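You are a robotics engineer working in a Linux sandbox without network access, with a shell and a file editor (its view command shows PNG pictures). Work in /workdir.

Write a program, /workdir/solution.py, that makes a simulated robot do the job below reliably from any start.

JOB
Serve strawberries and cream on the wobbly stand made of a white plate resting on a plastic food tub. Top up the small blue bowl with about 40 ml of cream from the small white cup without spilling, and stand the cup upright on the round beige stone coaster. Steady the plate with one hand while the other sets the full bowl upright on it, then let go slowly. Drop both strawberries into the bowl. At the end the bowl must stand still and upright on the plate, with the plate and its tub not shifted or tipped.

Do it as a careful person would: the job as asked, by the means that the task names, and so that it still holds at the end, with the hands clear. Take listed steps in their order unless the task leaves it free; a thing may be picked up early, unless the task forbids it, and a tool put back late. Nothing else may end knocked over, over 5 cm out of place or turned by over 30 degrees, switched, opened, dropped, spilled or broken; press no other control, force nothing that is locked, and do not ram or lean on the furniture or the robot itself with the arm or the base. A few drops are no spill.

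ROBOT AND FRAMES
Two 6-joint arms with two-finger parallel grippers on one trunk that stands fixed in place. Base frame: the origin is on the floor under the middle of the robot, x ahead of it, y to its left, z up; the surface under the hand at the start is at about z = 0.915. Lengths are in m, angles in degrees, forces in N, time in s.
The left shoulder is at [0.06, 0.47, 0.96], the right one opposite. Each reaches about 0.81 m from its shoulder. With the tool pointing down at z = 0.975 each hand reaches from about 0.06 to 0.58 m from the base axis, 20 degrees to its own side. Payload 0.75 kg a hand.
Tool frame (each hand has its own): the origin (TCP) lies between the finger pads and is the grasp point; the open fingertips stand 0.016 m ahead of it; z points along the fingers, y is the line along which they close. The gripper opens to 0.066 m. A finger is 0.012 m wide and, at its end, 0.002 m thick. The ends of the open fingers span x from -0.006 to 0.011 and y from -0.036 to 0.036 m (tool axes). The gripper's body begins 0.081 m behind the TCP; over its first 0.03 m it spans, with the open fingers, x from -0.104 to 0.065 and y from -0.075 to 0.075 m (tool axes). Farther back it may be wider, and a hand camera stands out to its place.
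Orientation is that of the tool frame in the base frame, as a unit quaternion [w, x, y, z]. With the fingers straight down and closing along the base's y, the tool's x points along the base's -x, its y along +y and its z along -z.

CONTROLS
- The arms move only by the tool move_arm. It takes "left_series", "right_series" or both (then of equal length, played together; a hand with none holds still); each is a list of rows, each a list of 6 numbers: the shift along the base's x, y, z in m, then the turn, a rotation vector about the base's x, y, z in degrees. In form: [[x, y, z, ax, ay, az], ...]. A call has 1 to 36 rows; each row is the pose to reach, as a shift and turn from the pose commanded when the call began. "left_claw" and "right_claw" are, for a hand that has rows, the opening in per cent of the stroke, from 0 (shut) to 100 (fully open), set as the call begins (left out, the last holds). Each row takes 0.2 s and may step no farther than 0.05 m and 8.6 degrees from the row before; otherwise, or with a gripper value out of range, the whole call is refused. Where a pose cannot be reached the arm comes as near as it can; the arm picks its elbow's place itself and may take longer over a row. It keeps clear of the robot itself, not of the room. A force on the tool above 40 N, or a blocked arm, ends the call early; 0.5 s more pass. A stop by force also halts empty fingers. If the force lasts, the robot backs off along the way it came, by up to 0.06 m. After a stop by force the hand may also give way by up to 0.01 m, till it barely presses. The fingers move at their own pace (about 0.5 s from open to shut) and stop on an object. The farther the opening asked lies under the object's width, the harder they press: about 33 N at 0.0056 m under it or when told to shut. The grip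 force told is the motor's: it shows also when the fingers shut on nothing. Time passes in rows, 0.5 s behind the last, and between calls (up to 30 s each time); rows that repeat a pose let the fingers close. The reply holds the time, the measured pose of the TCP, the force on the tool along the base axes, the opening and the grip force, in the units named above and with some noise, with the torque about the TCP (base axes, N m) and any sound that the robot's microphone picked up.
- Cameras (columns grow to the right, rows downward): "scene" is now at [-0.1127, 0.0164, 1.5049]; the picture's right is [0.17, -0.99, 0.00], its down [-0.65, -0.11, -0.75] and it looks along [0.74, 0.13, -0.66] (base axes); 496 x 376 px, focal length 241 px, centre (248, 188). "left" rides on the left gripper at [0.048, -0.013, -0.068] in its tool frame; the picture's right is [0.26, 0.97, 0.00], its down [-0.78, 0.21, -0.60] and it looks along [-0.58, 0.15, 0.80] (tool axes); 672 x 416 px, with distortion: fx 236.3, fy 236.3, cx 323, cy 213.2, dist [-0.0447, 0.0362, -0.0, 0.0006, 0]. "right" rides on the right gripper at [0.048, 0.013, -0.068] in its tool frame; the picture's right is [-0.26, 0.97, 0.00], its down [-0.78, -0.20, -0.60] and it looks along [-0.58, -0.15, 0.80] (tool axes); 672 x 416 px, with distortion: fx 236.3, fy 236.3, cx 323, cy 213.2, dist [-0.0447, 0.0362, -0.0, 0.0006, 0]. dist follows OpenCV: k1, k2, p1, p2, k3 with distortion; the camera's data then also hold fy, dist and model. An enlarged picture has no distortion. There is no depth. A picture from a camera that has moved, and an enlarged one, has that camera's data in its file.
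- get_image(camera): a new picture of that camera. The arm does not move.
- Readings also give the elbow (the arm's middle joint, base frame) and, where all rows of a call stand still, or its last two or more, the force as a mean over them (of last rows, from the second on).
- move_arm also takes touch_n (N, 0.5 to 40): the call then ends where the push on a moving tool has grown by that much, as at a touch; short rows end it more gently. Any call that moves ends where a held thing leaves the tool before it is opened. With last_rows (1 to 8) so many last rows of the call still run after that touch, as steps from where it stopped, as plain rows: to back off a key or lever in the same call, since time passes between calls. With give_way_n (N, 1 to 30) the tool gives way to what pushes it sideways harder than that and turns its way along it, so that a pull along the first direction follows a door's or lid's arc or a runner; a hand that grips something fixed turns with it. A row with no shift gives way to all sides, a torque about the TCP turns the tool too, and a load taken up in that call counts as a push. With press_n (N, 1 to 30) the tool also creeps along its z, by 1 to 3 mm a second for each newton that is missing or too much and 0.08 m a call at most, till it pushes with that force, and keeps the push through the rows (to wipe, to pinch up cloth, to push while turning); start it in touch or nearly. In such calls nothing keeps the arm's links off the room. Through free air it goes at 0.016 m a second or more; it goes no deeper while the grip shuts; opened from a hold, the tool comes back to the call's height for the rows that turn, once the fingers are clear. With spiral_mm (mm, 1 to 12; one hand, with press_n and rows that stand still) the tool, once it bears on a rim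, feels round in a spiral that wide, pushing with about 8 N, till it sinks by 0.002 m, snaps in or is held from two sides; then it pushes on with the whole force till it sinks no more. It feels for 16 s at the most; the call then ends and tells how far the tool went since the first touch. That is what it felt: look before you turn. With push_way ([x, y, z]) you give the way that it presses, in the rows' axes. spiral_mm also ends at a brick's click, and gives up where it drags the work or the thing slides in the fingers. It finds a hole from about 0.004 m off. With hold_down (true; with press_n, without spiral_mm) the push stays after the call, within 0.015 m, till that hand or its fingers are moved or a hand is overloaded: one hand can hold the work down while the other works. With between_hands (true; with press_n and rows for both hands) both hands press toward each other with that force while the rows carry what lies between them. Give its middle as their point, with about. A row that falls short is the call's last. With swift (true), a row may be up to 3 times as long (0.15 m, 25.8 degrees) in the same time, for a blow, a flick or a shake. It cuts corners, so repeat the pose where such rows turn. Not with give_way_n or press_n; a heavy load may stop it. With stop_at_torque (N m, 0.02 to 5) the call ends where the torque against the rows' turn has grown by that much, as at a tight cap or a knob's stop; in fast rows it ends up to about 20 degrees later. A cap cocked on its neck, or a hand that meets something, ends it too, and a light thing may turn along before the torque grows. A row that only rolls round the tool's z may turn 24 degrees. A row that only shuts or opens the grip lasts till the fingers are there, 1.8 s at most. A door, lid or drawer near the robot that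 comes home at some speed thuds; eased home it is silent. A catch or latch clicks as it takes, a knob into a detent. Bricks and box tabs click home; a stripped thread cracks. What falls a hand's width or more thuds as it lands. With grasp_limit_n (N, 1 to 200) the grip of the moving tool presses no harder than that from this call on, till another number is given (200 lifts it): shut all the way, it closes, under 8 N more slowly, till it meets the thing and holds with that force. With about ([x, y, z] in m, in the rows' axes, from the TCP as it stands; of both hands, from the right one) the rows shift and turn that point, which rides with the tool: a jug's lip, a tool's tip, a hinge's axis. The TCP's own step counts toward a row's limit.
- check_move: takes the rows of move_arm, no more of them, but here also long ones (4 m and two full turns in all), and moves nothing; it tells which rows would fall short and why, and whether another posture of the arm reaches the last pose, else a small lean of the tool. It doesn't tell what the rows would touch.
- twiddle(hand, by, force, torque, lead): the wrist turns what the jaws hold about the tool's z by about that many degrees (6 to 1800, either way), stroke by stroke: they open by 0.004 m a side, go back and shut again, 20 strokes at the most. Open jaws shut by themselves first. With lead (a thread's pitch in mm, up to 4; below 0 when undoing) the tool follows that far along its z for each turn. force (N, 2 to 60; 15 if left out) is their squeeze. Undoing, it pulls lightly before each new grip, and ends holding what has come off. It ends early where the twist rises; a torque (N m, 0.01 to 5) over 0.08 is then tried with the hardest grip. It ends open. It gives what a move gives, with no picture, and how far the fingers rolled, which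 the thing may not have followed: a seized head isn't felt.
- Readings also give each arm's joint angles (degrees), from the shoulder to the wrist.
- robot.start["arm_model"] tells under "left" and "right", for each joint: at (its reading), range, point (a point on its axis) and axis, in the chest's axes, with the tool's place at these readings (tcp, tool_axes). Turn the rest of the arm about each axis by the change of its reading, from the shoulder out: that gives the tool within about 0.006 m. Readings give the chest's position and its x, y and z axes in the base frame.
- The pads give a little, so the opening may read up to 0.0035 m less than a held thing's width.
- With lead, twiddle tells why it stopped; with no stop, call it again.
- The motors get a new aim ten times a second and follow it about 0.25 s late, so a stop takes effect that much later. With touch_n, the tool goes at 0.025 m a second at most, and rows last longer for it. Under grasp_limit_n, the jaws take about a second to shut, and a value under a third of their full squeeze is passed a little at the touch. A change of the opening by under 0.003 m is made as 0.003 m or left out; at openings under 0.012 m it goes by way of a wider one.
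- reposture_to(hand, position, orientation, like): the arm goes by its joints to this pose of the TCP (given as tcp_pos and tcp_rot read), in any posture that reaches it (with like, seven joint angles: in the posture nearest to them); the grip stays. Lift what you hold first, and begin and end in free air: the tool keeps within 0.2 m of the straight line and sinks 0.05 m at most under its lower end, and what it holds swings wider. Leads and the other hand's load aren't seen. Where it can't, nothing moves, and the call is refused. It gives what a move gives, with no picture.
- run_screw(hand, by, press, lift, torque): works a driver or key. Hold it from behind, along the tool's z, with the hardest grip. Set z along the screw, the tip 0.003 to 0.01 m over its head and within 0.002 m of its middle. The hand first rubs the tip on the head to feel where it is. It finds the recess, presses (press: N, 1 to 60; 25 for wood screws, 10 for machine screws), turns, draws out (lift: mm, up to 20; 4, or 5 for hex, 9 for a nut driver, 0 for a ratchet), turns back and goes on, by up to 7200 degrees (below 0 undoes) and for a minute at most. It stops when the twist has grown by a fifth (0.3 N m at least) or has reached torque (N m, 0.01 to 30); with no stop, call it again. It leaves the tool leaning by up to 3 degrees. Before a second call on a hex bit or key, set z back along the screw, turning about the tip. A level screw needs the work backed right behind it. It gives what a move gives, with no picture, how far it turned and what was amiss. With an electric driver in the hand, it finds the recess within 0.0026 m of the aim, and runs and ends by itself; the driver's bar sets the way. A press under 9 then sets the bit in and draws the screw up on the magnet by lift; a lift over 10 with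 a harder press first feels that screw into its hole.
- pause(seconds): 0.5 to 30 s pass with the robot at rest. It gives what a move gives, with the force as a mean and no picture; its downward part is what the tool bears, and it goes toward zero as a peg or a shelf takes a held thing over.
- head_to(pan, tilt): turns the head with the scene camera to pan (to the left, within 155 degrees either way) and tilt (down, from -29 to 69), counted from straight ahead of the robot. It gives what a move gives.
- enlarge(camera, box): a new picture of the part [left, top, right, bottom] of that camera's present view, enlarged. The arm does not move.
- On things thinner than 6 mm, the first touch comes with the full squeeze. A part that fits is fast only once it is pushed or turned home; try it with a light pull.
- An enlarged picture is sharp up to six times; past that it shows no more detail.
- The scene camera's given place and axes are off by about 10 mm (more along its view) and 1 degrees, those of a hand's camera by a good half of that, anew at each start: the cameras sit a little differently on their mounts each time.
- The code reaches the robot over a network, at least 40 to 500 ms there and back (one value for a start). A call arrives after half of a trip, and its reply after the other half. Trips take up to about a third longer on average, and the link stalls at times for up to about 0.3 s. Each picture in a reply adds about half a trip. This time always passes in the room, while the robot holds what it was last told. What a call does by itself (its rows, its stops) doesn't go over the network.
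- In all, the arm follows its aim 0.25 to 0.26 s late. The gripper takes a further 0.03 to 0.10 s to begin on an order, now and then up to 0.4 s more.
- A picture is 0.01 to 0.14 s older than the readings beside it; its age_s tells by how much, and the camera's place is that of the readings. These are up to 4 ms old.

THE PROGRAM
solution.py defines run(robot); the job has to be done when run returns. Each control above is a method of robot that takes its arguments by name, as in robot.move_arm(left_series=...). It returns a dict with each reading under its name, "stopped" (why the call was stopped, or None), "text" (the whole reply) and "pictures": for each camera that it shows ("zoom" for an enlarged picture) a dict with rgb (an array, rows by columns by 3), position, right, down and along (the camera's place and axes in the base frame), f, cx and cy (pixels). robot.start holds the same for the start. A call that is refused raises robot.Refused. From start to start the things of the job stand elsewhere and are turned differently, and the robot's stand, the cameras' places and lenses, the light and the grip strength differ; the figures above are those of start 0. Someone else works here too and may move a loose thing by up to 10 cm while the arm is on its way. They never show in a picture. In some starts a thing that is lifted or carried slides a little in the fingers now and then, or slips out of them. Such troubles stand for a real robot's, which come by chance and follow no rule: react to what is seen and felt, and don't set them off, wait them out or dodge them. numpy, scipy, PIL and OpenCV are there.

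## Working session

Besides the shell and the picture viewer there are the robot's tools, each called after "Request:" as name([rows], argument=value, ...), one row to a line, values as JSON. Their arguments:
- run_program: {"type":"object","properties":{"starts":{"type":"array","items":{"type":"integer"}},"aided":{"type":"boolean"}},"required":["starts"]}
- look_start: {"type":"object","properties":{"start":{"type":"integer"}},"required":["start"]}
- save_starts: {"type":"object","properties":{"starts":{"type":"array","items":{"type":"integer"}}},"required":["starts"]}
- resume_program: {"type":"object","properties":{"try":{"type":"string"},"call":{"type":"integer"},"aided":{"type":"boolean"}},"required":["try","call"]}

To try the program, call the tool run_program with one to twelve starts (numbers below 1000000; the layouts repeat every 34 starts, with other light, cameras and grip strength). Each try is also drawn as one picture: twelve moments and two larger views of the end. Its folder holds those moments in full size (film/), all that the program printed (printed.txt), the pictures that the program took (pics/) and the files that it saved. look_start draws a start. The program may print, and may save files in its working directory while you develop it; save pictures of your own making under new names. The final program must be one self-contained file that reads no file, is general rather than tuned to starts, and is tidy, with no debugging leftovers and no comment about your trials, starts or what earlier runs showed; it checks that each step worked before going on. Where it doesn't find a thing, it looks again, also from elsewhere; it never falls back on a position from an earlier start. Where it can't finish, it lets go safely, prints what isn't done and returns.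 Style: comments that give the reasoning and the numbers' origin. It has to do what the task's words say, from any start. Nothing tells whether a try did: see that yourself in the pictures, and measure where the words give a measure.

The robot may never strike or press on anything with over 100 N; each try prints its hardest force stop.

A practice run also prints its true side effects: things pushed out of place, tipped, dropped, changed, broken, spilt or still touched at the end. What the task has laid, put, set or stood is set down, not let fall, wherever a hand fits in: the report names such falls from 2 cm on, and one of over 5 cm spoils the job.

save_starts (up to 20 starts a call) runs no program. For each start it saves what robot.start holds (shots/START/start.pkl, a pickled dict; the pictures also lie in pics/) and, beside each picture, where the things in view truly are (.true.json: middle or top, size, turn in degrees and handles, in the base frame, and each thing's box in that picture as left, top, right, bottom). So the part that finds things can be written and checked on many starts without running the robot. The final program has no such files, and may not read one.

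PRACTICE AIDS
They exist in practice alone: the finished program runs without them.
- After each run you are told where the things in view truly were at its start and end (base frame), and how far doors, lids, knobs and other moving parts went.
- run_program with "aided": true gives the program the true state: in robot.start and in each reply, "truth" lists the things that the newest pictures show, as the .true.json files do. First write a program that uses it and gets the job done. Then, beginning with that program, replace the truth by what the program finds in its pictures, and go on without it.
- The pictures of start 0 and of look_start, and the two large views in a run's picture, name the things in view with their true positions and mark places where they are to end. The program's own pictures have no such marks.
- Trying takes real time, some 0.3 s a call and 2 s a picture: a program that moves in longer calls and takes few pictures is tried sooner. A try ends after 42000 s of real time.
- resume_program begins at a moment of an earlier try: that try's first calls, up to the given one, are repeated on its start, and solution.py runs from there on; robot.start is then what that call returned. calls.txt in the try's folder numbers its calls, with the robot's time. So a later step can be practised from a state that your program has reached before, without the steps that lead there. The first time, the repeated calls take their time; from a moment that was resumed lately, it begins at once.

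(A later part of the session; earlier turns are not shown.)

```bash
cd /workdir && cat dev/p3_robot.py
```

```text
# ------------------------------------------------------------ arms and head

ROW = 0.2  # seconds
MOST_ROWS = 36
# Top speeds of the TCP in m/s; turns count by the way that they move the wrist.
FREE, CARRY, CLOSE, CREEP = 0.16, 0.07, 0.05, 0.015
PAD = np.array([0.0035, 0, 0.008])  # middle of the fingers' last 16 mm, in the tool frame
# The hand is some millimetres and 2 to 6 degrees from where it is read, mostly
# through the wrist; the map is off by as much as the head camera is.
FIRST_DOUBT = spread(0.015, 0.015, 0.006, *rad([1, 1, 1, 3, 3, 3]))
DRIFT = spread(0.002, 0.002, 0.002, *rad([0.4, 0.4, 0.4, 1.5, 1.5, 1.5]))  # with each long move
# The fingers are told to shut, so without their load they close to less than this.
LEAST_OPENING = {"cup": 0.045, "bowl": 0.0007, "strawberry": 0.018}


def play(q):
    """How far its command must lead each joint before it moves down, or up, its range.

    Measured in free air; the shoulder's depends on how far it holds the hand out.
    """
    reach = apart(forward(np.zeros(3), q)[1], 0)
    return rad([[-0.13, -0.05 - 4.4 * reach, -0.85, -0.25, -0.4, -0.15],
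                [0.13, 0.65 - 1.7 * reach, 0.1, 0.2, 0.2, 0.15]])


def close_up(robot, camera, whole, model, leeway):
    """An enlarged picture that holds the model's outline with leeway around it."""
    low, high = np.zeros(2), whole.size.astype(float)
    if model:
        _, points, pixels, _ = trace(whole, model)
        if len(points):
            border = leeway * whole.focal / np.median(whole.depth(points))
            low, high = np.clip([pixels.min(0) - border, pixels.max(0) + border], 0, whole.size)
    half = whole.size * np.clip(np.max((high - low) / whole.size), 1 / 6, 1) / 2  # sharp up to six times
    middle = np.clip((low + high) / 2, half, whole.size - half)
    box = np.clip([middle - half, middle + half], 0, whole.size)
    return View(robot.enlarge(camera=camera, box=box.ravel().tolist())["pictures"]["zoom"])


class Load:
    """A thing in the fingers, with its foot and axes in the tool frame."""

    def __init__(self, item, foot, rot):
        self.item, self.foot, self.rot = item, foot, rot
        self.origin = item.foot  # where it can be put back
        self.first_depth, self.first_axis = self.depth, rot[:, Z]
        self.doubt = 0.0  # how far it may have slid down unseen

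    @property
    def depth(self):
        """How far under its rim the fingers' middle reaches, and so how far it can slide."""
        return self.item.shape.height - (PAD - self.foot) @ self.rot[:, Z]

    @property
    def slid(self):
        return max(self.first_depth - self.depth, 0) + self.doubt

    @property
    def firm(self):
        """Whether it sits as it was taken, within twice what a grasp errs by."""
        return self.slid < 0.007 and self.first_axis @ self.rot[:, Z] > np.cos(rad(10))

    def tool_pose(self, foot, axes):
        """The pose of the tool that gives the thing this foot and these axes."""
        rot = axes @ flip(self.rot)
        return foot - apply(rot, self.foot), rot

    def ball(self):
        shape = self.item.shape
        return np.append(self.foot + self.rot[:, Z] * shape.height / 2, shape.size)


class Arm:
    """Moves an arm smoothly and tracks where its hand is on the map.

    `error` is the shift of the shoulder on the map, then the offsets of the six
    joints from their readings. `doubt` is its covariance: moves widen it, and
    looks at a mapped thing narrow it.
    """

    def __init__(self, robot, side):
        self.robot, self.side, self.base = robot, side, SHOULDER[side]
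        self.error, self.doubt = np.zeros(9), FIRST_DOUBT
        self.learnt = np.zeros((2, 6))  # what this arm's play differs by
        self.load = None
        self.landmark, self.looked_at = None, self.base  # the thing that was last looked for, and where
        self.way_out = None  # where the hand came from, while it is close to things
        self.approach_opening = STROKE  # how wide its fingers were then
        self.note(robot.start)
        self.sent = self.read
        # The camera in the tool frame: as stated, and as found by calibrate().
        view = View(robot.start["pictures"][side])
        self.stated = view.placed((view.eye - self.tcp) @ self.rot, view.axes @ self.rot)
        self.camera = None

    def note(self, reply):
        w, x, y, z = reply[f"{self.side}_tcp_rot"]
        self.read = inverse(self.base, np.array(reply[f"{self.side}_tcp_pos"]),
                            Rotation.from_quat([x, y, z, w]).as_matrix())
        self.posture = reply[f"{self.side}_joint angles"]
        self.opening = reply[f"{self.side}_gripper_width"]

    def pose(self, error):
        return forward(self.base + error[..., :3], self.read + error[..., 3:])[1:]

    @property
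    def shoulder(self):
        return self.base + self.error[:3]

    @property
    def joints(self):
        return self.read + self.error[3:]

    @property
    def tcp(self):
        return self.pose(self.error)[0]

    @property
    def rot(self):
        return self.pose(self.error)[1]

    def uncertainty(self, point):
        """How far off its place a mapped point may seem to lie, as seen from the hand."""
        tcp, rot = self.pose(self.error + np.linalg.cholesky(self.doubt).T)
        return np.linalg.norm(apply(flip(rot), point - tcp) - (point - self.tcp) @ self.rot)

    def hand(self, opening=None):
        """The hand's balls: as it is now, or empty with the given opening."""
        if opening is not None:
            return hand_balls(self.side, opening)
        return np.vstack([self.hand(self.opening), self.load.ball()]) if self.load else self.hand(self.opening)

    def balls(self):
        return arm_balls(self.shoulder, self.joints, self.hand())

    def hold(self, item, azimuth):
        """Take over a mapped thing as the load; its x axis is to point to the azimuth."""
        self.load = Load(item, (item.foot - self.tcp) @ self.rot, self.rot.T @ turn(Z, azimuth))
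        self.doubt = self.doubt + DRIFT / 2
        item.foot, item.sure = None, False

    def holds(self, item):
        return bool(self.load) and self.load.item is item

    def load_pose(self):
        return self.tcp + self.rot @ self.load.foot, self.rot @ self.load.rot

    # Moving

    def at_ease(self):
        """The command in the middle of the joints' play, where they neither push nor sag."""
        return self.read + (play(self.read) + self.learnt).mean(0)

    def sync(self):
        """Command the present pose anew, since rows count from a command that no reply tells."""
        self.sent = self.at_ease()
        _, tcp, rot = forward(self.base, self.sent)
        x, y, z, w = Rotation.from_matrix(rot).as_quat()
        try:
            self.note(self.robot.reposture_to(hand=self.side, position=tcp.tolist(), orientation=[w, x, y, z],
                                              like=self.posture))
        except self.robot.Refused:
            self.sent = self.read

    def command(self, commands, **options):
        """Send joint commands as rows, with more rows between poses that are too far apart."""
        _, tcp, rot = forward(self.base, [self.sent, *commands])
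        shifts, angles = gaps(tcp, rot)
        knots, steps = np.arange(len(tcp)), np.maximum(shifts / 0.045, angles / rad(8))
        at = np.concatenate([np.linspace(k, k + 1, int(step) + 2)[1:] for k, step in enumerate(steps)])
        commands = inverse(self.base, interp1d(knots, tcp, axis=0)(at),
                           Slerp(knots, Rotation.from_matrix(rot))(at).as_matrix())
        for first in range(0, len(commands), MOST_ROWS):
            part = commands[first:first + MOST_ROWS]
            _, tcp, rot = forward(self.base, [self.sent, *part])
            rows = np.hstack([tcp[1:] - tcp[0], np.degrees(spin_between(rot[0], rot[1:]))])
            reply = self.robot.move_arm(**{f"{self.side}_series": rows.tolist()}, **options)
            self.sent = part[-1]
            self.note(reply)
            shift, angle = gaps(*forward(self.base, [self.sent, self.read])[1:])
            # Sag and play leave the hand up to about 0.02 m and 3 degrees off its command.
            if reply["stopped"] or "out of reach" in reply["text"] or shift > 0.04 or angle > rad(8):
                self.sync()
                raise Trouble(f"the {self.side} arm stopped: {reply['stopped'] or 'it fell short of its aim'}")

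    def send(self, joints, learn=True):
        """Pass through these joint angles, one a row, each command leading by the joint's play."""
        before, lead, commands = self.read, self.sent - self.read, []
        for target in joints - self.error[3:]:
            limits = play(target) + self.learnt
            # The lead changes sides within the first 0.15 degrees of a reversal.
            lead = np.clip(lead + (target - before) * (limits[1] - limits[0]) / rad(0.15), *limits)
            commands.append(target + lead)
            before = target
        tcp, rot = self.tcp, self.rot
        self.command(commands + commands[-1:])
        way = np.linalg.norm(self.tcp - tcp) / 0.3 + np.linalg.norm(spin_between(rot, self.rot)) / 2
        self.doubt = self.doubt + DRIFT * way
        if learn:
            at_limit = np.isclose(limits, lead)
            surprise = np.clip(self.sent - self.read - lead, -rad(0.8), rad(0.8)) * at_limit.any(0)
            self.learnt = np.clip(self.learnt + surprise * np.where(at_limit, 0.7, 0.3), -rad(1.2), rad(1.2))
            self.learnt[1] = np.maximum(self.learnt[1], self.learnt[0] - 0.6 * np.ptp(play(self.read), axis=0))

    def follow(self, path, speed, learn=True):
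        """Go along a path of joint angles, in calls that each start and end gently."""
        fractions = np.linspace(0, 1, 41)
        shifts, angles = gaps(*forward(self.shoulder, path(fractions))[1:])
        way = np.concatenate([[0], np.cumsum(np.maximum(shifts, 1.5 * HAND * angles) + 1e-9)])
        rows = np.pi / 2 * way[-1] / speed / ROW
        calls = int(rows / (MOST_ROWS - 5)) + 1
        for k in range(calls):
            done = (k + eased(int(rows / calls) + 2)) / calls
            self.send(path(np.interp(done * way[-1], way, fractions)), learn)

    def line(self, tcp, rot, speed, learn=True):
        start_tcp, start_rot = self.tcp, self.rot
        turning = spin_between(start_rot, rot)
        self.follow(lambda t: inverse(self.shoulder, start_tcp + (tcp - start_tcp) * t[:, None],
                                      spin(turning * t[:, None]) @ start_rot), speed, learn)

    def reach(self, tcp, rot, speed, tolerance=0.002):
        """Go straight to a pose, and repeat for what friction has left undone."""
        for _ in range(4):
            if np.linalg.norm(self.tcp - tcp) < tolerance and np.linalg.norm(spin_between(self.rot, rot)) < rad(1):
                return
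            self.line(tcp, rot, speed)
        if np.linalg.norm(self.tcp - tcp) > tolerance + 0.006:
            raise Trouble(f"the {self.side} hand does not get to its place")

    def travel(self, tcp, rot, obstacles):
        """Go round the obstacles to a pose; a vessel in the hand turns only about the vertical."""
        self.way_out = None
        if not (self.load and self.load.item.shape in (CUP, BOWL)):
            path = plan(self.shoulder, self.joints, inverse(self.shoulder, tcp, rot), rad([20, 20, 20, 15, 20, 10]),
                        lambda q: q, self.hand(), obstacles)
            return self.follow(path, 1.5 * CARRY if self.load else FREE)

        def joints_of(state):
            return inverse(self.shoulder, state[..., :3], turn(Z, state[..., 3]) @ rot)

        def swung_by(angle):
            return plan(self.shoulder, np.append(self.tcp, -angle), np.append(tcp, 0), [0.05, 0.05, 0.04, 0.4],
                        joints_of, self.hand(), obstacles)

        swing = spin_between(self.rot, rot)[Z]
        try:
            path = swung_by(swing)
        except Trouble:
            path = swung_by(swing - np.copysign(2 * np.pi, swing))
        self.reach(*forward(self.shoulder, path(np.zeros(1))[0])[1:], CLOSE, 0.01)
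        self.follow(path, CARRY)

    def grip(self, width, limit=200, seconds=0.6):
        self.command([self.at_ease()] * round(seconds / ROW), grasp_limit_n=limit,
                     **{f"{self.side}_claw": float(np.clip(100 * width / STROKE, 0, 100))})

    def await_fingers(self):
        """Stand still till the opening holds; under a low force limit the fingers only creep."""
        for _ in range(6):
            before = self.opening
            self.command([self.sent])
            if abs(self.opening - before) < 0.0005:
                return

    def clasp(self, limit, seconds):
        self.grip(0, limit, seconds)
        self.await_fingers()

    def let_go(self, width):
        """Ease the squeeze, then open in the smallest steps that the gripper makes."""
        self.load = None
        for opening in (*np.arange(self.opening + 0.004, width - 0.003, 0.004)[:2], width):
            self.grip(opening, limit=3, seconds=0.8)

    # Seeing

    def look(self, model=None, leeway=0.0):
        """A picture placed on the map, with the fingers marked as hiding what is behind them."""
        view = close_up(self.robot, self.side, self.mounted(self.camera, self.error), model, leeway)
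        # A picture tells the read pose with more digits than a reply does.
        rot = view.axes.T @ self.stated.axes
        self.read = inverse(self.base, view.eye - rot @ self.stated.eye, rot)
        view = self.mounted(view, self.error)
        for sign in (-1, 1):
            view.cover(self.tcp + finger_hull(sign, self.opening) @ self.rot.T, 0.001)
        return view

    def mounted(self, view, error):
        """The view, with its camera put where it is if the arm has this error."""
        tcp, rot = self.pose(error)
        return view.placed(tcp + rot @ self.camera.eye, self.camera.axes @ rot.T)

    def fit_load(self, view, slide, swivel):
        """Fit the load's outline, taking it to have slid and swivelled by about this much."""
        load, shape = self.load, self.load.item.shape

        def model(eye):
            return [(ANY, *edge[1:]) for edge in shape.at(load.foot, load.rot)(eye)]

        # Between the flat pads it slides and swivels far more easily than it moves across them.
        return Fit(lambda x: view.moved(x, PAD), model, np.append(slide * load.rot[:, Z] * [1, 0, 1], [0, swivel, 0]),
                   spread(0.004, 0.0015, 0.004, *rad([2, 6, 2])), 0.01 * view.focal / view.depth(load.ball()[:3]),
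                   shape.rough, tries=3)

    def track_load(self):
        """See how a vessel sits in the fingers; where it does not show as before, try all ways to slide."""
        load = self.load
        view = self.look(load.item.shape.at(*self.load_pose()), 0.03).placed(self.camera.eye, self.camera.axes)
        fit = self.fit_load(view, 0, 0)

        def worth(fit):
            # Reflections in the glaze can score a sixth above the true outline, so a far one must do better.
            moved = np.linalg.norm(fit.mean * np.repeat([1, load.item.shape.size], 3))
            return fit.score / np.interp(moved, [0.003, 0.01], [1, 1.2])

        if not fit.holds(0.88, 0.25) or fit.surprise > 5:
            fit = max(fit, *(self.fit_load(view, slide, swivel) for slide in np.arange(0, load.depth + TIP / 2, 0.01)
                             for swivel in rad([-30, -15, 0, 15, 30])), key=worth)
        if not fit.holds(0.75, 0.25):
            load.doubt = max(load.depth, 0) + TIP / 2
            return
        load.doubt = 0.0
        if fit.prior.any() or fit.score > 1.15 * fit.score_unmoved:
            back = spin(-fit.mean[3:])
            load.foot, load.rot = PAD + back @ (load.foot - PAD - fit.mean[:3]), back @ load.rot

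    def check_load(self, firm=False):
        """Make sure that the load is still held and, if asked for, that it has not slid far."""
        item = self.load.item
        if self.opening < LEAST_OPENING[item.name]:
            self.load = None
            if item.shape is BERRY:
                item.shape = FALLEN_BERRY
            raise Trouble(f"the {item.name} is not in the hand")
        if item.shape in (CUP, BOWL):
            self.track_load()
        if firm and not self.load.firm:
            raise Trouble(f"the {item.name} has slid in the fingers")

    def calibrate(self):
        """Find the camera's true place on the hand from the open fingertips."""
        model = finger_edges(self.opening)
        view = close_up(self.robot, self.side, self.stated, model, 0.02).placed(self.stated.eye, self.stated.axes)
        fit = Fit(lambda x: view.moved(x, view.eye), model, np.zeros(6), spread(*[0.006] * 3, *[rad(0.6)] * 3),
                  0.018 * view.focal / view.depth(np.zeros(3)), tries=8)
        if not fit.holds(0.75, 0.9):
            raise Trouble(f"the {self.side} camera does not show the fingertips clearly")
        self.camera = self.stated.moved(fit.mean, self.stated.eye)


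class Head:
    """The scene camera; `error` is its shift and turn on the mount, in its own axes."""

    def __init__(self, robot, arms):
        self.robot, self.arms = robot, arms
        self.error = np.zeros(6)
        self.angles = self.whole = None

    def turn_to(self, angles):
        if angles != self.angles:
            self.robot.head_to(pan=angles[0], tilt=angles[1])
            self.angles = angles
            self.whole = View(self.robot.get_image(camera="scene")["pictures"]["scene"])

    def corrected(self, view):
        return view.moved((self.error.reshape(2, 3) @ view.axes).ravel(), view.eye)

    def look(self, model=None, leeway=0.0):
        view = self.corrected(close_up(self.robot, "scene", self.corrected(self.whole), model, leeway))
        for arm in self.arms:
            view.cover_balls(*arm.balls())
        return view

    def sightline(self, item, leeway):
        """An obstacle in the place of the cone through which the head sees an item."""
        along = np.linspace(0.04, 0.7, 16)
        return ball_cluster(item.top + along[:, None] * (self.whole.eye - item.top),
                            (item.shape.radius + leeway) * (1 - along), 0.01)
```

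```bash
cd /workdir && sed -n 1,380p dev/p5_job.py
```

```text
# --------------------------------------------------------------------- job

AZIMUTHS = rad(np.arange(-180, 180, 7.5))
CUP_GRIP = 0.033  # TCP above the cup's foot: the pads then lie on its belly
OFF_MIDDLE = 0.011  # the cup may go this far from the coaster's middle, which leaves 16 mm to its edge
RIM_OPENING = 0.024  # leaves 10 mm on either side of the bowl's wall
BERRY_OPENING = 0.052
PORTION = 40e-6  # cubic metres of cream
STEEPEST = rad(84)  # the cup is as good as empty at this tilt
# Folded in front of the shoulder and turned outward, an arm leaves the head's view free.
TUCKED = {"left": rad([20, -37, 106, 0, 111, 0]), "right": rad([-20, -37, 106, 0, 111, 0])}
HOVER = 0.045  # a load arrives this far over its place, well above the plate's rim
DETOUR = 2.5  # the merit that an extra step must gain: about what a room of 0.5 costs
TOO_TIGHT = -4.0  # the merit of a room of 0.35, which is about 10 mm to the television
ATTEMPTS = 6


def way_in(tcp, rot, distances):
    """Poses on the straight way along the fingers to a pose, on a new last axis."""
    return tcp[..., None, :] - np.array(distances)[:, None] * rot[..., None, :, Z], rot[..., None, :, :]


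def rate(arm, poses, hand, obstacles):
    """Merit of each option: by the least room over its poses, and a little by its wrist's twist."""
    joints = inverse(arm.shoulder, *poses)
    merits = np.full(joints.shape[:-2], -100.0)
    reached = np.all((joints > Q_LOW) & (joints < Q_HIGH), (-2, -1))
    twist = np.sum(joints[reached][..., [3, 5]] ** 2, -1).max(-1)
    merits[reached] = merit(rooms(arm.shoulder, joints[reached], hand, obstacles).min(-2)) - 0.03 * twist
    return merits


def around(spot, distance):
    """A spot, and six more at a distance round it; each with a small cost for being off."""
    offsets = np.vstack([np.zeros(3), heading(np.arange(6) * np.pi / 3)])
    return spot + distance * offsets, 0.3 * np.linalg.norm(offsets, axis=1)


def tilt_that_keeps(amount, depth_at_lip):
    """The cup's tilt at which this much cream stands in it, that deep over its lip."""
    tilts = np.linspace(STEEPEST, rad(1), 84)[:, None]
    heights = np.linspace(*CUP_INSIDE[[0, -1], 1], 48)
    radii = inner_radius(CUP_INSIDE, heights)
    # Of each slice of the cup, the cream fills the part beyond a chord.
    chords = np.clip((CUP.rim - ((CUP.height - heights) * np.cos(tilts) + depth_at_lip) / np.sin(tilts)) / radii, -1, 1)
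    areas = radii ** 2 * (np.arccos(chords) - chords * np.sqrt(1 - chords ** 2))
    return np.interp(amount, areas.mean(1) * np.ptp(heights), tilts[:, 0])


# The ways to pour: toward an azimuth, with the fingers pointing by a twist beside
# that, and with the lip aside of the bowl's middle, where its mouth is hardly shorter.
POURS = np.stack(np.meshgrid(AZIMUTHS, rad(10) * np.arange(-3, 4), 0.008 * np.arange(-2, 3)), -1).reshape(-1, 3)


def cup_grip(cup, pitch):
    return Load(cup, -UP * CUP_GRIP @ aim(0, pitch), aim(0, pitch).T)


def pouring_pose(load, bowl_foot, pour, tilt):
    """The cup's lip just past the bowl's middle, its lowest point 7 mm over the rim."""
    azimuth, twist, aside = np.moveaxis(pour, -1, 0)
    axes = turn(Z, azimuth) @ turn(Y, tilt)
    hanging = np.max([(CUP.height - z) * np.cos(tilt) + (r - CUP.top_radius) * np.sin(tilt) for r, z in CUP.profile], 0)
    lip = (bowl_foot + 0.003 * heading(azimuth) + axes[..., Y] * aside[..., None]
           + UP * (BOWL.height + 0.007 + hanging)[..., None])
    return load.tool_pose(lip - apply(axes, [CUP.top_radius, 0, CUP.height]), axes @ turn(Z, twist))


def rim_pinch(bowl, pitch, side, depth):
    """The bowl pinched by its left (side 1) or right wall, the fingertips this deep under the rim."""
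    rot = turn(X, -side * BOWL_FLARE) @ aim(0, pitch)
    height = BOWL.height - depth + 0.010  # the tips end 10 mm under the pads' middle
    tcp = np.array([0, side * (inner_radius(BOWL_INSIDE, height) + BOWL_WALL / 2), height]) - rot @ PAD
    return Load(bowl, -tcp @ rot, rot.T)


class Job:
    """The steps of the job. Each goes on from whatever state it finds, so it can be repeated."""

    def __init__(self, robot):
        self.robot = robot
        self.left, self.right = self.arms = Arm(robot, "left"), Arm(robot, "right")
        self.head = Head(robot, self.arms)
        self.scene = Scene(self.head, self.arms)
        self.random = np.random.default_rng(0)
        self.troubles = 0  # in the present step
        self.first_level = self.level = None  # of the cream in the bowl
        self.to_keep = None  # the cream that is to stay in the cup
        self.poured = False  # since the level was last read
        self.steadying = False

    # Choosing, finding and recovering

    def pick(self, merits):
        """Index of the best option; after a trouble, chance picks among the good ones."""
        if merits.max() < merit(np.array([0.1])):
            raise Trouble("there is no room for the hand")
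        merits = merits + self.random.normal(0, 0.08 * self.troubles, merits.shape)
        return np.unravel_index(merits.argmax(), merits.shape)

    def travel(self, arm, tcp, rot):
        """Keep well above the counter on the way, since things on it may be moved meanwhile."""
        leeway = 0.005 + arm.uncertainty(arm.tcp) / 2
        arm.travel(tcp, rot, self.scene.obstacles(arm, leeway=leeway, over_counter=0.055))

    def tuck(self, arm):
        if np.abs(arm.joints - TUCKED[arm.side]).max() > rad(10):
            self.travel(arm, *forward(arm.shoulder, TUCKED[arm.side])[1:])

    def withdraw(self, arm):
        if arm.way_out:
            tcp, rot = arm.way_out
            arm.line(tcp + UP * (arm.load.slid if arm.load else 0), rot, CLOSE)
            arm.way_out = None

    def overlook(self, arm, item):
        """Look at an item from afar and, as far as the arm's reach allows, from above."""
        pitches, distances = rad([60, 70, 80, 95]), np.array([0.22, 0.28, 0.34, 0.4])[:, None, None]
        rots = aim(AZIMUTHS[:, None], pitches)
        tcps = item.top - distances[..., None] * (rots @ arm.stated.axes[Z])
        merits = rate(arm, way_in(tcps, rots, [0]), arm.hand(STROKE), self.scene.obstacles(arm, leeway=0.03))
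        choice = self.pick(merits + pitches - 3 * distances)
        arm.grip(STROKE)
        self.travel(arm, tcps[choice], rots[choice[1:]])
        if not arm.camera:
            arm.calibrate()
        self.scene.review(item.foot)
        return self.scene.sight(arm, item)

    def glance(self, arm, item):
        """A further look from so close that little of the item may show; the move can do without it."""
        with contextlib.suppress(Trouble):
            self.scene.sight(arm, item)

    def introduce(self, arm):
        """Before a hand goes near anything, find it on the map by the biggest thing there."""
        if not arm.camera or arm.uncertainty(arm.tcp) > 0.03:
            self.overlook(arm, self.scene.plate)

    def find(self, *items):
        """Make sure of where things are: with the head, or else with the cameras of free hands."""
        scene = self.scene
        for item in items:
            if self.is_held(item):
                continue
            if not item.sure:
                scene.locate(item)
            for arm in (self.right, self.left):
                if not item.sure and scene.plate.sure and self.is_free(arm):
                    self.overlook(arm, scene.plate)
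                    foot = scene.seek(arm, item)
                    self.tuck(arm)
                    if foot is not None:
                        item.foot, item.sure = foot, True
            if not item.sure:
                raise Trouble(f"the {item.name} is nowhere to be seen")

    def look_into(self, vessel, read):
        """What `read` makes of a picture of the vessel: the head's, or else a free hand's from above."""
        view = self.scene.portrait(vessel)
        result = view and read(view)
        if not result:
            arm = self.left if self.right.load else self.right
            self.introduce(arm)
            result = read(self.overlook(arm, vessel))
            self.tuck(arm)
        return result

    def is_held(self, item):
        return any(arm.holds(item) for arm in self.arms)

    def is_free(self, arm):
        return not arm.load and not (arm is self.left and self.steadying)

    def stand_aside(self, arm, item, leeway):
        """Hold the load, near where it is now, so that the arm does not hide an item from the head."""
        spots = arm.tcp + np.stack(np.meshgrid(*[np.arange(-3, 4) * 0.05] * 2, [0, 0.06]), -1).reshape(-1, 1, 3)
        swings = rad(np.arange(-75, 76, 15))
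        rots = turn(Z, swings) @ arm.rot
        poses = way_in(spots, rots, [0])
        merits = rate(arm, poses, arm.hand(), self.scene.obstacles(arm, leeway=0.01, over_counter=0.055))
        merits += 0.3 * np.maximum(rate(arm, poses, arm.hand(), [self.head.sightline(item, leeway)]), -10)
        spot, swing = self.pick(merits - 3 * np.linalg.norm(spots - arm.tcp, axis=-1) - 0.3 * np.abs(swings))
        self.travel(arm, spots[spot, 0], rots[swing])

    def take_stock(self):
        """After a trouble: back out the way the hands came, clear the head's view and look anew."""
        for arm in self.arms:
            if arm.load:
                arm.await_fingers()
                with contextlib.suppress(Trouble):
                    arm.check_load()
            if self.is_free(arm) and arm.way_out:
                arm.grip(arm.approach_opening)
            if arm.load or self.is_free(arm):
                self.withdraw(arm)
            if arm.load and not arm.load.firm:
                self.put_aside(arm)
            # The more often a step has failed, the less the hand's place on the map is trusted.
            arm.doubt = arm.doubt + DRIFT + (self.troubles - 1) * FIRST_DOUBT / 8
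        for arm in self.arms:
            if self.is_free(arm):
                self.tuck(arm)
            elif arm.load:
                self.stand_aside(arm, arm.landmark if arm.landmark in self.scene.standing() else self.scene.plate, 0.06)
        for item in self.scene.items():
            self.scene.locate(item)

    def attempt(self, step):
        for self.troubles in range(ATTEMPTS):
            try:
                if self.troubles:
                    self.take_stock()
                step()
                return True
            except (Trouble, self.robot.Refused) as trouble:
                print(f"Trouble: {trouble}.")
        return False

    # Taking and setting down

    def approach(self, arm, item, tcp, rot, opening, distances):
        """Come in along the fingers, with a look at the item from each distance."""
        stops = way_in(tcp, rot, distances)[0]
        arm.grip(opening)
        self.travel(arm, stops[0], rot)
        self.scene.review(item.foot)
        self.scene.sight(arm, item)
        arm.way_out, arm.approach_opening = (stops[0], rot), opening
        for stop in stops[1:]:
            arm.reach(stop, rot, CLOSE, 0.003)
            self.scene.sight(arm, item)
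        if np.linalg.norm(arm.tcp - stops[-1]) > 0.002:
            arm.reach(stops[-1], rot, CLOSE, 0.0015)
            self.scene.sight(arm, item)
        arm.reach(tcp, rot, CLOSE, 0.0015)

    def rate_places(self, arm, load, spots, opening, bearer):
        """Merit of bringing the load down on each spot, turned to each azimuth, and drawing back."""
        tcps, rots = way_in(*load.tool_pose(spots[:, None], turn(Z, AZIMUTHS)), [0, 0, 0.03, 0.06])
        tcps[..., 0, Z] += HOVER
        return rate(arm, (tcps, rots), arm.hand(opening), self.scene.obstacles(arm, bearer or load.item))

    def free_spots(self, arm):
        """Places on the counter with room for the load. In line with the plate there is counter for sure."""
        spots = self.scene.plate.foot * [1, 1, 0] + [(x, y, COUNTER) for x in (-0.06, -0.02, 0.02, 0.06, 0.12)
                                                    for y in np.arange(-0.24, 0.37, 0.04)]
        room = [obstacle(spots[:, None], arm.load.ball()[3:])[:, 0] for obstacle in self.scene.obstacles(arm)[1:]]
        return spots[np.min(room, 0) > 1.5]

    def set_down(self, arm, bearer, spots, costs):
        """Stand the load on the best of some spots, on a bearer or on the counter; let go and draw back."""
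        load, opening = arm.load, arm.approach_opening
        merits = self.rate_places(arm, load, spots, opening, bearer)
        spot, azimuth = self.pick(merits - costs[:, None] + costs.min())
        spot, axes = spots[spot], turn(Z, AZIMUTHS[azimuth])
        self.travel(arm, *load.tool_pose(spot + UP * HOVER, axes))
        arm.way_out = arm.tcp, arm.rot
        if bearer:
            self.scene.review(spot)
        for height, look in ((0.022, self.scene.sight), (0.008, self.glance)):
            arm.check_load()
            if bearer:
                look(arm, bearer)
            arm.reach(*load.tool_pose(spot + UP * (height + load.doubt), axes), CLOSE)
        if load.item.shape in (CUP, BOWL):
            self.touch_down(arm, *load.tool_pose(spot, axes))
        else:
            arm.reach(*load.tool_pose(spot + UP * 0.001, axes), CREEP)  # fruit is too soft to press down
        load.item.foot = np.append(arm.load_pose()[0][:2], spot[Z])
        arm.way_out = arm.tcp - 0.07 * arm.rot[:, Z], arm.rot
        arm.let_go(opening)
        if load.item.shape is CUP:
            # The open fingers clear its belly by only 3 mm a side, so they leave it by sight.
            self.glance(arm, load.item)
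        arm.line(arm.tcp - 0.025 * arm.rot[:, Z], arm.rot, CREEP, learn=False)
        self.withdraw(arm)

    def put_aside(self, arm):
        """Stand the load where it came from, or on a free spot that is nearer."""
        spots = np.vstack([arm.load.origin, self.free_spots(arm)])
        self.set_down(arm, None, spots, 15 * apart(spots, arm.load_pose()[0]))

    @staticmethod
    def touch_down(arm, tcp, rot):
        """Lower by small steps till the hand stops following: friction hides the force of a touch."""
        for height in np.arange(0.004 + arm.load.doubt, -0.016, -0.002):
            arm.line(tcp + UP * height, rot, CREEP, learn=False)
            if arm.tcp[Z] - tcp[Z] - height > 0.0035:
                return
        raise Trouble(f"the {arm.load.item.name} finds no support")

    # The cup

    def steepest(self):
        """The tilt to pour at. In the time given, the cream drains till it stands 3 mm over the lip."""
        return tilt_that_keeps(self.to_keep, 0.003)

    def rate_pours(self, load, bowl_foot, pours=POURS):
        poses = pouring_pose(load, bowl_foot, pours[:, None], np.linspace(0, self.steepest(), 5))
        merits = rate(self.right, poses, self.right.hand(2 * CUP.radius), self.scene.obstacles(self.right))
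        return merits - pours ** 2 @ [0, 2, 2000]

    def rate_coaster(self, load):
        spots, costs = around(self.scene.coaster.seat, OFF_MIDDLE)
        return np.max(self.rate_places(self.right, load, spots, STROKE, self.scene.coaster) - costs[:, None])

    def cup_grasps(self):
        """The best pitch to hold the cup at, and the merit of taking it from each azimuth.

        The cup keeps its pitch in the hand, so that must suit taking, pouring and setting down;
        where one of the last two is too tight, it costs an extra step instead.
        """
        arm, scene, options = self.right, self.scene, []
        for pitch in rad([33, 36, 39, 42, 46, 50, 55, 62]):
            load = cup_grip(scene.cup, pitch)
            takes = rate(arm, way_in(*load.tool_pose(scene.cup.foot, turn(Z, AZIMUTHS)), [0, 0.04, 0.09]),
                         arm.hand(STROKE), scene.obstacles(arm, scene.cup))
            pour = self.rate_pours(load, scene.bowl.foot).max() if self.needs_cream() else 0
            options.append((takes.max() + max(pour, TOO_TIGHT) + max(self.rate_coaster(load), TOO_TIGHT), pitch, takes))
        return max(options, key=lambda option: option[0])[1:]

    def take_cup(self):
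        arm, cup = self.right, self.scene.cup
        if arm.load:
            return
        self.find(cup)
        self.introduce(arm)
        pitch, merits = self.cup_grasps()
        azimuth = AZIMUTHS[self.pick(merits)]
        self.approach(arm, cup, cup.foot + UP * CUP_GRIP, aim(azimuth, pitch), STROKE, [0.09, 0.055, 0.03])
        arm.clasp(limit=30, seconds=1.6)
        if not 0.050 < arm.opening < 0.063:
            raise Trouble("the fingers did not close on the cup")
        arm.hold(cup, azimuth)
        arm.way_out = arm.load.tool_pose(arm.load.origin + UP * HOVER, turn(Z, azimuth))
        self.withdraw(arm)
        arm.check_load(firm=True)

    def put_cup_on_coaster(self):
        """Where the cup had to be taken at a pitch that does not suit the coaster, change the grip on the way."""
        arm, coaster = self.right, self.scene.coaster
        self.find(coaster)
        if self.rate_coaster(arm.load) < TOO_TIGHT:
            spots = self.free_spots(arm)
            self.set_down(arm, None, spots, 5 * apart(spots, arm.load_pose()[0]))
            self.tuck(arm)
            self.take_cup()
        self.set_down(arm, coaster, *around(coaster.seat, OFF_MIDDLE))

    def read_level(self, item, inside):
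        level = self.look_into(item, lambda view: cream_level(view, item.foot, inside))
        if level is None:
            raise Trouble(f"the cream's level in the {item.name} does not show")
        return level

    def pour(self, amount):
        """Pour in one brisk motion: a slow trickle would run back down the cup's wall."""
        arm, scene = self.right, self.scene
        steepest = self.steepest()
        ready = max(tilt_that_keeps(self.to_keep + amount, 0) - rad(14), 0.0)
        way = POURS[self.pick(self.rate_pours(arm.load, scene.bowl.foot))]

        def pose(tilt):
            return pouring_pose(arm.load, scene.bowl.foot + UP * arm.load.doubt, way, np.asarray(tilt))

        def tip(start, end):
            arm.follow(lambda t: inverse(arm.shoulder, *pose(start + (end - start) * t)), CARRY)

        tcp, rot = pose(0.0)
        self.travel(arm, tcp + UP * 0.025, rot)
        arm.way_out = tcp + UP * 0.025, rot
        scene.review(scene.bowl.foot)
        arm.check_load(firm=True)
        scene.sight(arm, scene.bowl)
        arm.reach(*pose(0.0), CLOSE, 0.003)
        tip(0.0, ready)
        arm.check_load(firm=True)
```

```bash
cd /workdir && sed -n 381,713p dev/p5_job.py
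```

```text
        scene.sight(arm, scene.bowl, may_hide=True)
        arm.reach(*pose(ready), CLOSE)
        fractions = np.concatenate([eased(17), np.ones(5), 1 - eased(12)])
        arm.send(inverse(arm.shoulder, *pose(ready + (steepest - ready) * fractions)))
        self.poured = True
        arm.check_load()
        arm.reach(*pose(ready), CLOSE, 0.005)
        tip(ready, 0.0)
        self.withdraw(arm)

    def missing(self):
        return PORTION - volume(BOWL_INSIDE, self.first_level, self.level)

    def needs_cream(self):
        return self.missing() > 6e-6  # within 6 ml is "about" right, and so little could not be poured cleanly

    def make_room_to_pour(self):
        """Where the bowl stands too tight to pour into, or bars the way to the cup, move it to a freer spot."""
        arm, scene = self.right, self.scene
        if not arm.holds(scene.bowl):
            grip, barred = arm.load, False
            if not grip:
                self.find(scene.cup)
                pitch, takes = self.cup_grasps()
                grip = cup_grip(scene.cup, pitch)
                barred = takes.max() < TOO_TIGHT and apart(scene.cup.foot, scene.bowl.foot) < 0.13
            if self.rate_pours(grip, scene.bowl.foot).max() > TOO_TIGHT and not barred:
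                return
            if arm.load:
                self.put_cup_on_coaster()
            self.take_bowl(COUNTER)
        spots, straight = self.free_spots(arm), POURS[np.all(POURS[:, 1:] == 0, 1)]
        merits = self.rate_pours(cup_grip(scene.cup, rad(45)), spots[:, None, None], straight).max(1)
        crowding = sum(np.maximum(0.15 - apart(spots, item.foot), 0) for item in (scene.cup, scene.coaster))
        self.set_down(arm, None, spots, 5 * apart(spots, arm.load_pose()[0]) + 50 * crowding - merits)
        self.tuck(arm)
        self.find(scene.bowl)

    def top_up_bowl(self):
        arm, scene = self.right, self.scene
        self.find(scene.plate, scene.coaster, scene.bowl)
        if self.to_keep is None:
            self.find(scene.cup)
            self.first_level = self.level = self.read_level(scene.bowl, BOWL_INSIDE)
            self.to_keep = volume(CUP_INSIDE, CUP_INSIDE[0, 1], self.read_level(scene.cup, CUP_INSIDE)) - PORTION
        while self.needs_cream():
            if not self.poured:
                if self.to_keep < -PORTION / 2:
                    raise Trouble("the cup has run out of cream")
                self.make_room_to_pour()
                self.take_cup()
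                self.pour(self.missing())
            if arm.load:
                self.stand_aside(arm, scene.bowl, 0.01)
            self.level = self.read_level(scene.bowl, BOWL_INSIDE)
            self.to_keep -= self.missing()
            self.poured = False
        print(f"Poured {(PORTION - self.missing()) * 1e6:.0f} ml of cream.")

    def stand_cup(self):
        arm, cup, coaster = self.right, self.scene.cup, self.scene.coaster
        within = COASTER.radius - CUP.profile[0, 0] - 0.005
        if not coaster.bears(cup.foot, within):
            self.take_cup()
            self.put_cup_on_coaster()
        self.tuck(arm)
        self.find(cup)
        if not coaster.bears(cup.foot, within):
            raise Trouble("the cup does not stand on the coaster")

    # The plate and the bowl

    def choose_plate_pinch(self):
        """The fingers lie flat on the flange, the camera above it; they may come in slantwise."""
        arm, plate = self.left, self.scene.plate
        slants = rad([0, -15, 15, -30, 30])
        rots = turn(Z, AZIMUTHS[:, None]) @ turn(Y, FLANGE_SLOPE) @ turn(Z, slants) @ aim(0, 0, -np.pi / 2)
        tcps = plate.foot + UP * 0.0168 - 0.086 * heading(AZIMUTHS[:, None]) - rots @ PAD
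        choice = self.pick(rate(arm, way_in(tcps, rots, [0, 0.025, 0.05]), arm.hand(0.04),
                                self.scene.obstacles(arm, plate)) - slants ** 2)
        return tcps[choice], rots[choice]

    def steady_plate(self):
        arm, scene = self.left, self.scene
        self.introduce(arm)
        tcp, rot = self.choose_plate_pinch()
        arm.grip(0.04)
        # From the level of the rim its outline is a thin line, so the first looks are from above.
        above = tcp - 0.07 * rot[:, Z] + UP * 0.08
        self.travel(arm, above, rot)
        scene.review(tcp)
        scene.sight(arm, scene.plate)
        arm.way_out, arm.approach_opening = (above, rot), 0.04
        for distance, height in ((0.05, 0.035), (0.045, 0), (0.028, 0)):
            arm.reach(tcp - distance * rot[:, Z] + UP * height, rot, CLOSE)
            scene.sight(arm, scene.plate)
        arm.way_out = tcp - 0.045 * rot[:, Z], rot
        arm.grip(0.022)
        for speed in (CLOSE, CREEP):
            arm.reach(tcp, rot, speed, 0.001)
            self.glance(arm, scene.plate)
        arm.reach(tcp, rot, CREEP, 0.0008)
        # A light squeeze lets the plate lie as it does, rather than as the pads do.
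        arm.clasp(limit=6, seconds=2.4)
        if not 0.002 < arm.opening < 0.009:  # the flange is 4 mm thick
            raise Trouble("the fingers did not close on the plate")
        self.steadying = True

    def release_plate(self):
        arm = self.left
        if self.steadying:
            self.steadying = False
            arm.let_go(0.022)
            arm.line(*arm.way_out, CREEP)
            arm.way_out = arm.tcp + UP * 0.07, arm.rot
            self.withdraw(arm)

    def clear_of_plate(self):
        """Where the bowl can rise past the plate's rim."""
        bowl, plate = self.scene.bowl, self.scene.plate
        missing = (PLATE.radius + BOWL.radius + 0.025 - apart(bowl.foot, plate.foot)) * (bowl.foot[Z] < plate.foot[Z])
        return bowl.foot + max(missing, 0) * heading(bearing(bowl.foot - plate.foot))

    def choose_bowl_grasp(self):
        arm, scene, options = self.right, self.scene, []
        depth = np.clip(BOWL.height - self.level - 0.004, 0.014, 0.021)  # the tips stay out of the cream
        hand, obstacles = arm.hand(RIM_OPENING), scene.obstacles(arm, scene.bowl)
        raised = self.clear_of_plate() + UP * np.array([0.01, 0.11])[:, None]
        for side in (-1, 1):
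            for pitch in rad([50, 60, 70, 80, 90]):
                load = rim_pinch(scene.bowl, pitch, side, depth)
                take = rate(arm, way_in(*load.tool_pose(scene.bowl.foot, turn(Z, AZIMUTHS)), [0, 0.04, 0.08]),
                            hand, obstacles)
                take += rate(arm, load.tool_pose(raised, turn(Z, AZIMUTHS[:, None])), hand, obstacles) / 2
                put = self.rate_places(arm, load, scene.plate.seat[None], RIM_OPENING, scene.plate)
                options.append((take.max() + put.max(), take, load))
        _, take, load = max(options, key=lambda option: option[0])
        return AZIMUTHS[self.pick(take)], load

    def take_bowl(self, goal_height):
        arm, bowl = self.right, self.scene.bowl
        if arm.load:
            return
        self.find(bowl)
        self.introduce(arm)
        azimuth, load = self.choose_bowl_grasp()
        axes, clear = turn(Z, azimuth), self.clear_of_plate()
        self.approach(arm, bowl, *load.tool_pose(bowl.foot, axes), RIM_OPENING, [0.08, 0.05, 0.025])
        arm.clasp(limit=200, seconds=1.2)
        if not LEAST_OPENING[bowl.name] < arm.opening < 0.009:
            raise Trouble("the fingers did not close on the bowl's wall")
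        arm.hold(bowl, azimuth)
        foot, arm.load.origin = arm.load.origin, clear
        arm.way_out = arm.load.tool_pose(clear + UP * 0.010, axes)
        arm.reach(*arm.load.tool_pose(foot + UP * 0.008, axes), CREEP, 0.003)
        arm.check_load(firm=True)
        arm.reach(*arm.load.tool_pose(clear + UP * 0.010, axes), CLOSE, 0.004)
        arm.way_out = arm.load.tool_pose(np.append(clear[:2], goal_height + HOVER), axes)
        self.withdraw(arm)
        arm.check_load(firm=True)

    def serve_bowl(self):
        scene = self.scene
        plate, bowl = scene.plate, scene.bowl
        within = 0.015  # then it stands in the plate's well, and over the tub
        if not plate.bears(bowl.foot, within):
            self.find(plate)
            if not self.steadying:
                self.steady_plate()
            self.take_bowl(plate.seat[Z])
            self.set_down(self.right, plate, plate.seat[None], np.zeros(1))
        self.tuck(self.right)
        self.release_plate()
        self.find(bowl)
        if not plate.bears(bowl.foot, within):
            raise Trouble("the bowl does not stand in the middle of the plate")

    # The strawberries

    def berry_grasps(self, arm, berry):
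        """Merits and poses of the ways to take a strawberry where it is widest."""
        pitches = rad([45, 52, 60, 70, 80, 90])
        rots = aim(AZIMUTHS[:, None], pitches)
        tcps = berry.foot + UP * 0.014 - rots @ PAD
        merits = rate(arm, way_in(tcps, rots, [0, 0.045, 0.09]), arm.hand(BERRY_OPENING),
                      self.scene.obstacles(arm, berry))
        return merits - 0.5 * (pitches - rad(70)) ** 2, tcps, rots

    def take_berry(self, arm, berry):
        if arm.load:
            return
        self.find(berry)
        self.introduce(arm)
        merits, tcps, rots = self.berry_grasps(arm, berry)
        choice = self.pick(merits)
        self.approach(arm, berry, tcps[choice], rots[choice], BERRY_OPENING, [0.09, 0.045])
        arm.clasp(limit=3, seconds=2.4)  # soft food keeps a dent from 7 N on
        if not 0.018 < arm.opening < 0.042:
            raise Trouble("the fingers did not close on the strawberry")
        arm.hold(berry, 0.0)
        self.withdraw(arm)
        arm.check_load()

    def drops(self, arm):
        """Merits and poses with the pads in the bowl's mouth: the lower and the more central, the better."""
        bowl = self.scene.bowl
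        spots, costs = around(bowl.top, 0.012)
        pitches, lifts = rad([16, 25, 35, 50, 65]), np.array([0, 0.01, 0.02])
        rots = aim(AZIMUTHS[:, None], pitches)
        # Flatter fingers must stay higher to clear the near rim.
        heights = lifts[:, None, None] + np.maximum(0.024 - 0.028 * np.tan(pitches), 0.002)
        tcps = spots[:, None, None, None] + UP * heights[..., None] - rots @ PAD
        poses = tcps[..., None, :] + UP * [[0], [HOVER]], rots[..., None, :, :]
        merits = rate(arm, poses, arm.hand(0.045), self.scene.obstacles(arm, bowl))
        return merits - costs[:, None, None, None] - 30 * heights, tcps, rots

    def drop_berry(self, arm):
        scene = self.scene
        merits, tcps, rots = self.drops(arm)
        choice = self.pick(merits)
        tcp, rot = tcps[choice], rots[choice[2:]]
        self.travel(arm, tcp + UP * HOVER, rot)
        arm.way_out = tcp + UP * HOVER, rot
        for height in (0.02, 0):
            scene.sight(arm, scene.bowl)
            arm.reach(tcp + UP * height, rot, CLOSE, 0.003)
        arm.check_load()
        arm.load.item.shape, arm.load = FALLEN_BERRY, None
        arm.grip(0.045, limit=3)
        self.withdraw(arm)
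        self.tuck(arm)

    def bring_berry(self, berry):
        """The strawberries lie on the left. Where that hand can't reach the bowl, it passes them to the right."""
        server, helper = self.arms
        if self.drops(server)[0].max() < self.drops(helper)[0].max() - DETOUR:
            server, helper = helper, server
        if not (server.load or helper.load):
            self.find(berry)
            if self.berry_grasps(server, berry)[0].max() < self.berry_grasps(helper, berry)[0].max() - DETOUR:
                self.tuck(server)
                self.take_berry(helper, berry)
        if helper.load:
            spots = self.free_spots(helper)
            # With 0.09 m of free counter round it, the other hand can take it and won't mistake it.
            crowding = sum(np.maximum(0.09 + item.shape.radius - apart(spots, item.foot), 0)
                           for item in self.scene.standing() if item is not self.scene.bowl)
            self.set_down(helper, None, spots, 5 * apart(spots, server.shoulder) + 30 * crowding)
        self.tuck(helper)
        self.take_berry(server, berry)
        self.drop_berry(server)

    def add_berry(self):
        bowl, outside = self.scene.bowl, self.scene.berries
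        berry, before = outside[0], BERRIES - len(outside)

        def has_arrived():
            return self.look_into(bowl, lambda view: count_berries(view, bowl.foot) > before)

        self.find(bowl)
        # One that is neither held nor on the map may have slipped from the fingers over the bowl.
        if berry.foot is not None or self.is_held(berry) or not has_arrived():
            self.bring_berry(berry)
            if not has_arrived():
                raise Trouble("the strawberry does not show in the bowl")
        outside.remove(berry)

    # Beginning and ending

    def survey(self):
        """Draw each hand straight back to its shoulder, which needs no map; turn it aside, and look."""
        for arm in self.arms:
            arm.sync()
            start, goal = arm.joints, TUCKED[arm.side]
            folded = np.array([start[0], *goal[1:5], start[5]])
            arm.follow(lambda t: start + (folded - start) * t[:, None], FREE)
            arm.follow(lambda t: folded + (goal - folded) * t[:, None], FREE)
        for item in self.scene.items():
            self.scene.locate(item)
        self.scene.find_television()
        self.find(*self.scene.items())
        self.scene.berries.sort(key=lambda berry: apart(berry.foot, self.scene.plate.foot))

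    def inspect(self):
        """With the hands clear, see that all still holds; redo what does not."""
        scene = self.scene
        was = scene.plate.foot
        for arm in self.arms:
            self.tuck(arm)
        scene.plate.sure = scene.bowl.sure = scene.cup.sure = False
        self.find(scene.plate, scene.bowl, scene.cup)
        if apart(scene.plate.foot, was) > MOVED:
            print(f"The plate has shifted by {apart(scene.plate.foot, was) * 1000:.0f} mm.")
        self.stand_cup()
        self.serve_bowl()
        self.tuck(self.left)

    def clear_away(self):
        """Stand whatever is held on a free part of the counter, and take the hands away."""
        self.release_plate()
        for arm in self.arms:
            if arm.load:
                self.withdraw(arm)
                self.put_aside(arm)
            self.tuck(arm)

    def give_up(self):
        """Clear away. Failing that, lower a load straight down till it bears on something, and let go there."""
        self.attempt(self.clear_away)
        for arm in self.arms:
            if arm.load:
                with contextlib.suppress(Trouble, self.robot.Refused):
                    arm.load.doubt = max(arm.load_pose()[0][Z] - COUNTER, 0)
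                    self.touch_down(arm, arm.tcp - UP * arm.load.doubt, arm.rot)
                    arm.let_go(arm.approach_opening)
                    arm.line(arm.tcp - 0.07 * arm.rot[:, Z], arm.rot, CREEP)


def run(robot):
    job = Job(robot)
    steps = [(job.survey, "finding the things"),
             (job.top_up_bowl, "topping up the bowl"),
             (job.stand_cup, "standing the cup on the coaster"),
             (job.serve_bowl, "setting the bowl on the plate"),
             (job.add_berry, "dropping the first strawberry in"),
             (job.add_berry, "dropping the second strawberry in"),
             (job.inspect, "checking the result")]
    for k, (step, _) in enumerate(steps):
        if not job.attempt(step):
            job.give_up()
            print("Not done:", ", ".join(name for _, name in steps[k:]) + ".")
            return
    print("The strawberries and cream are served.")
```

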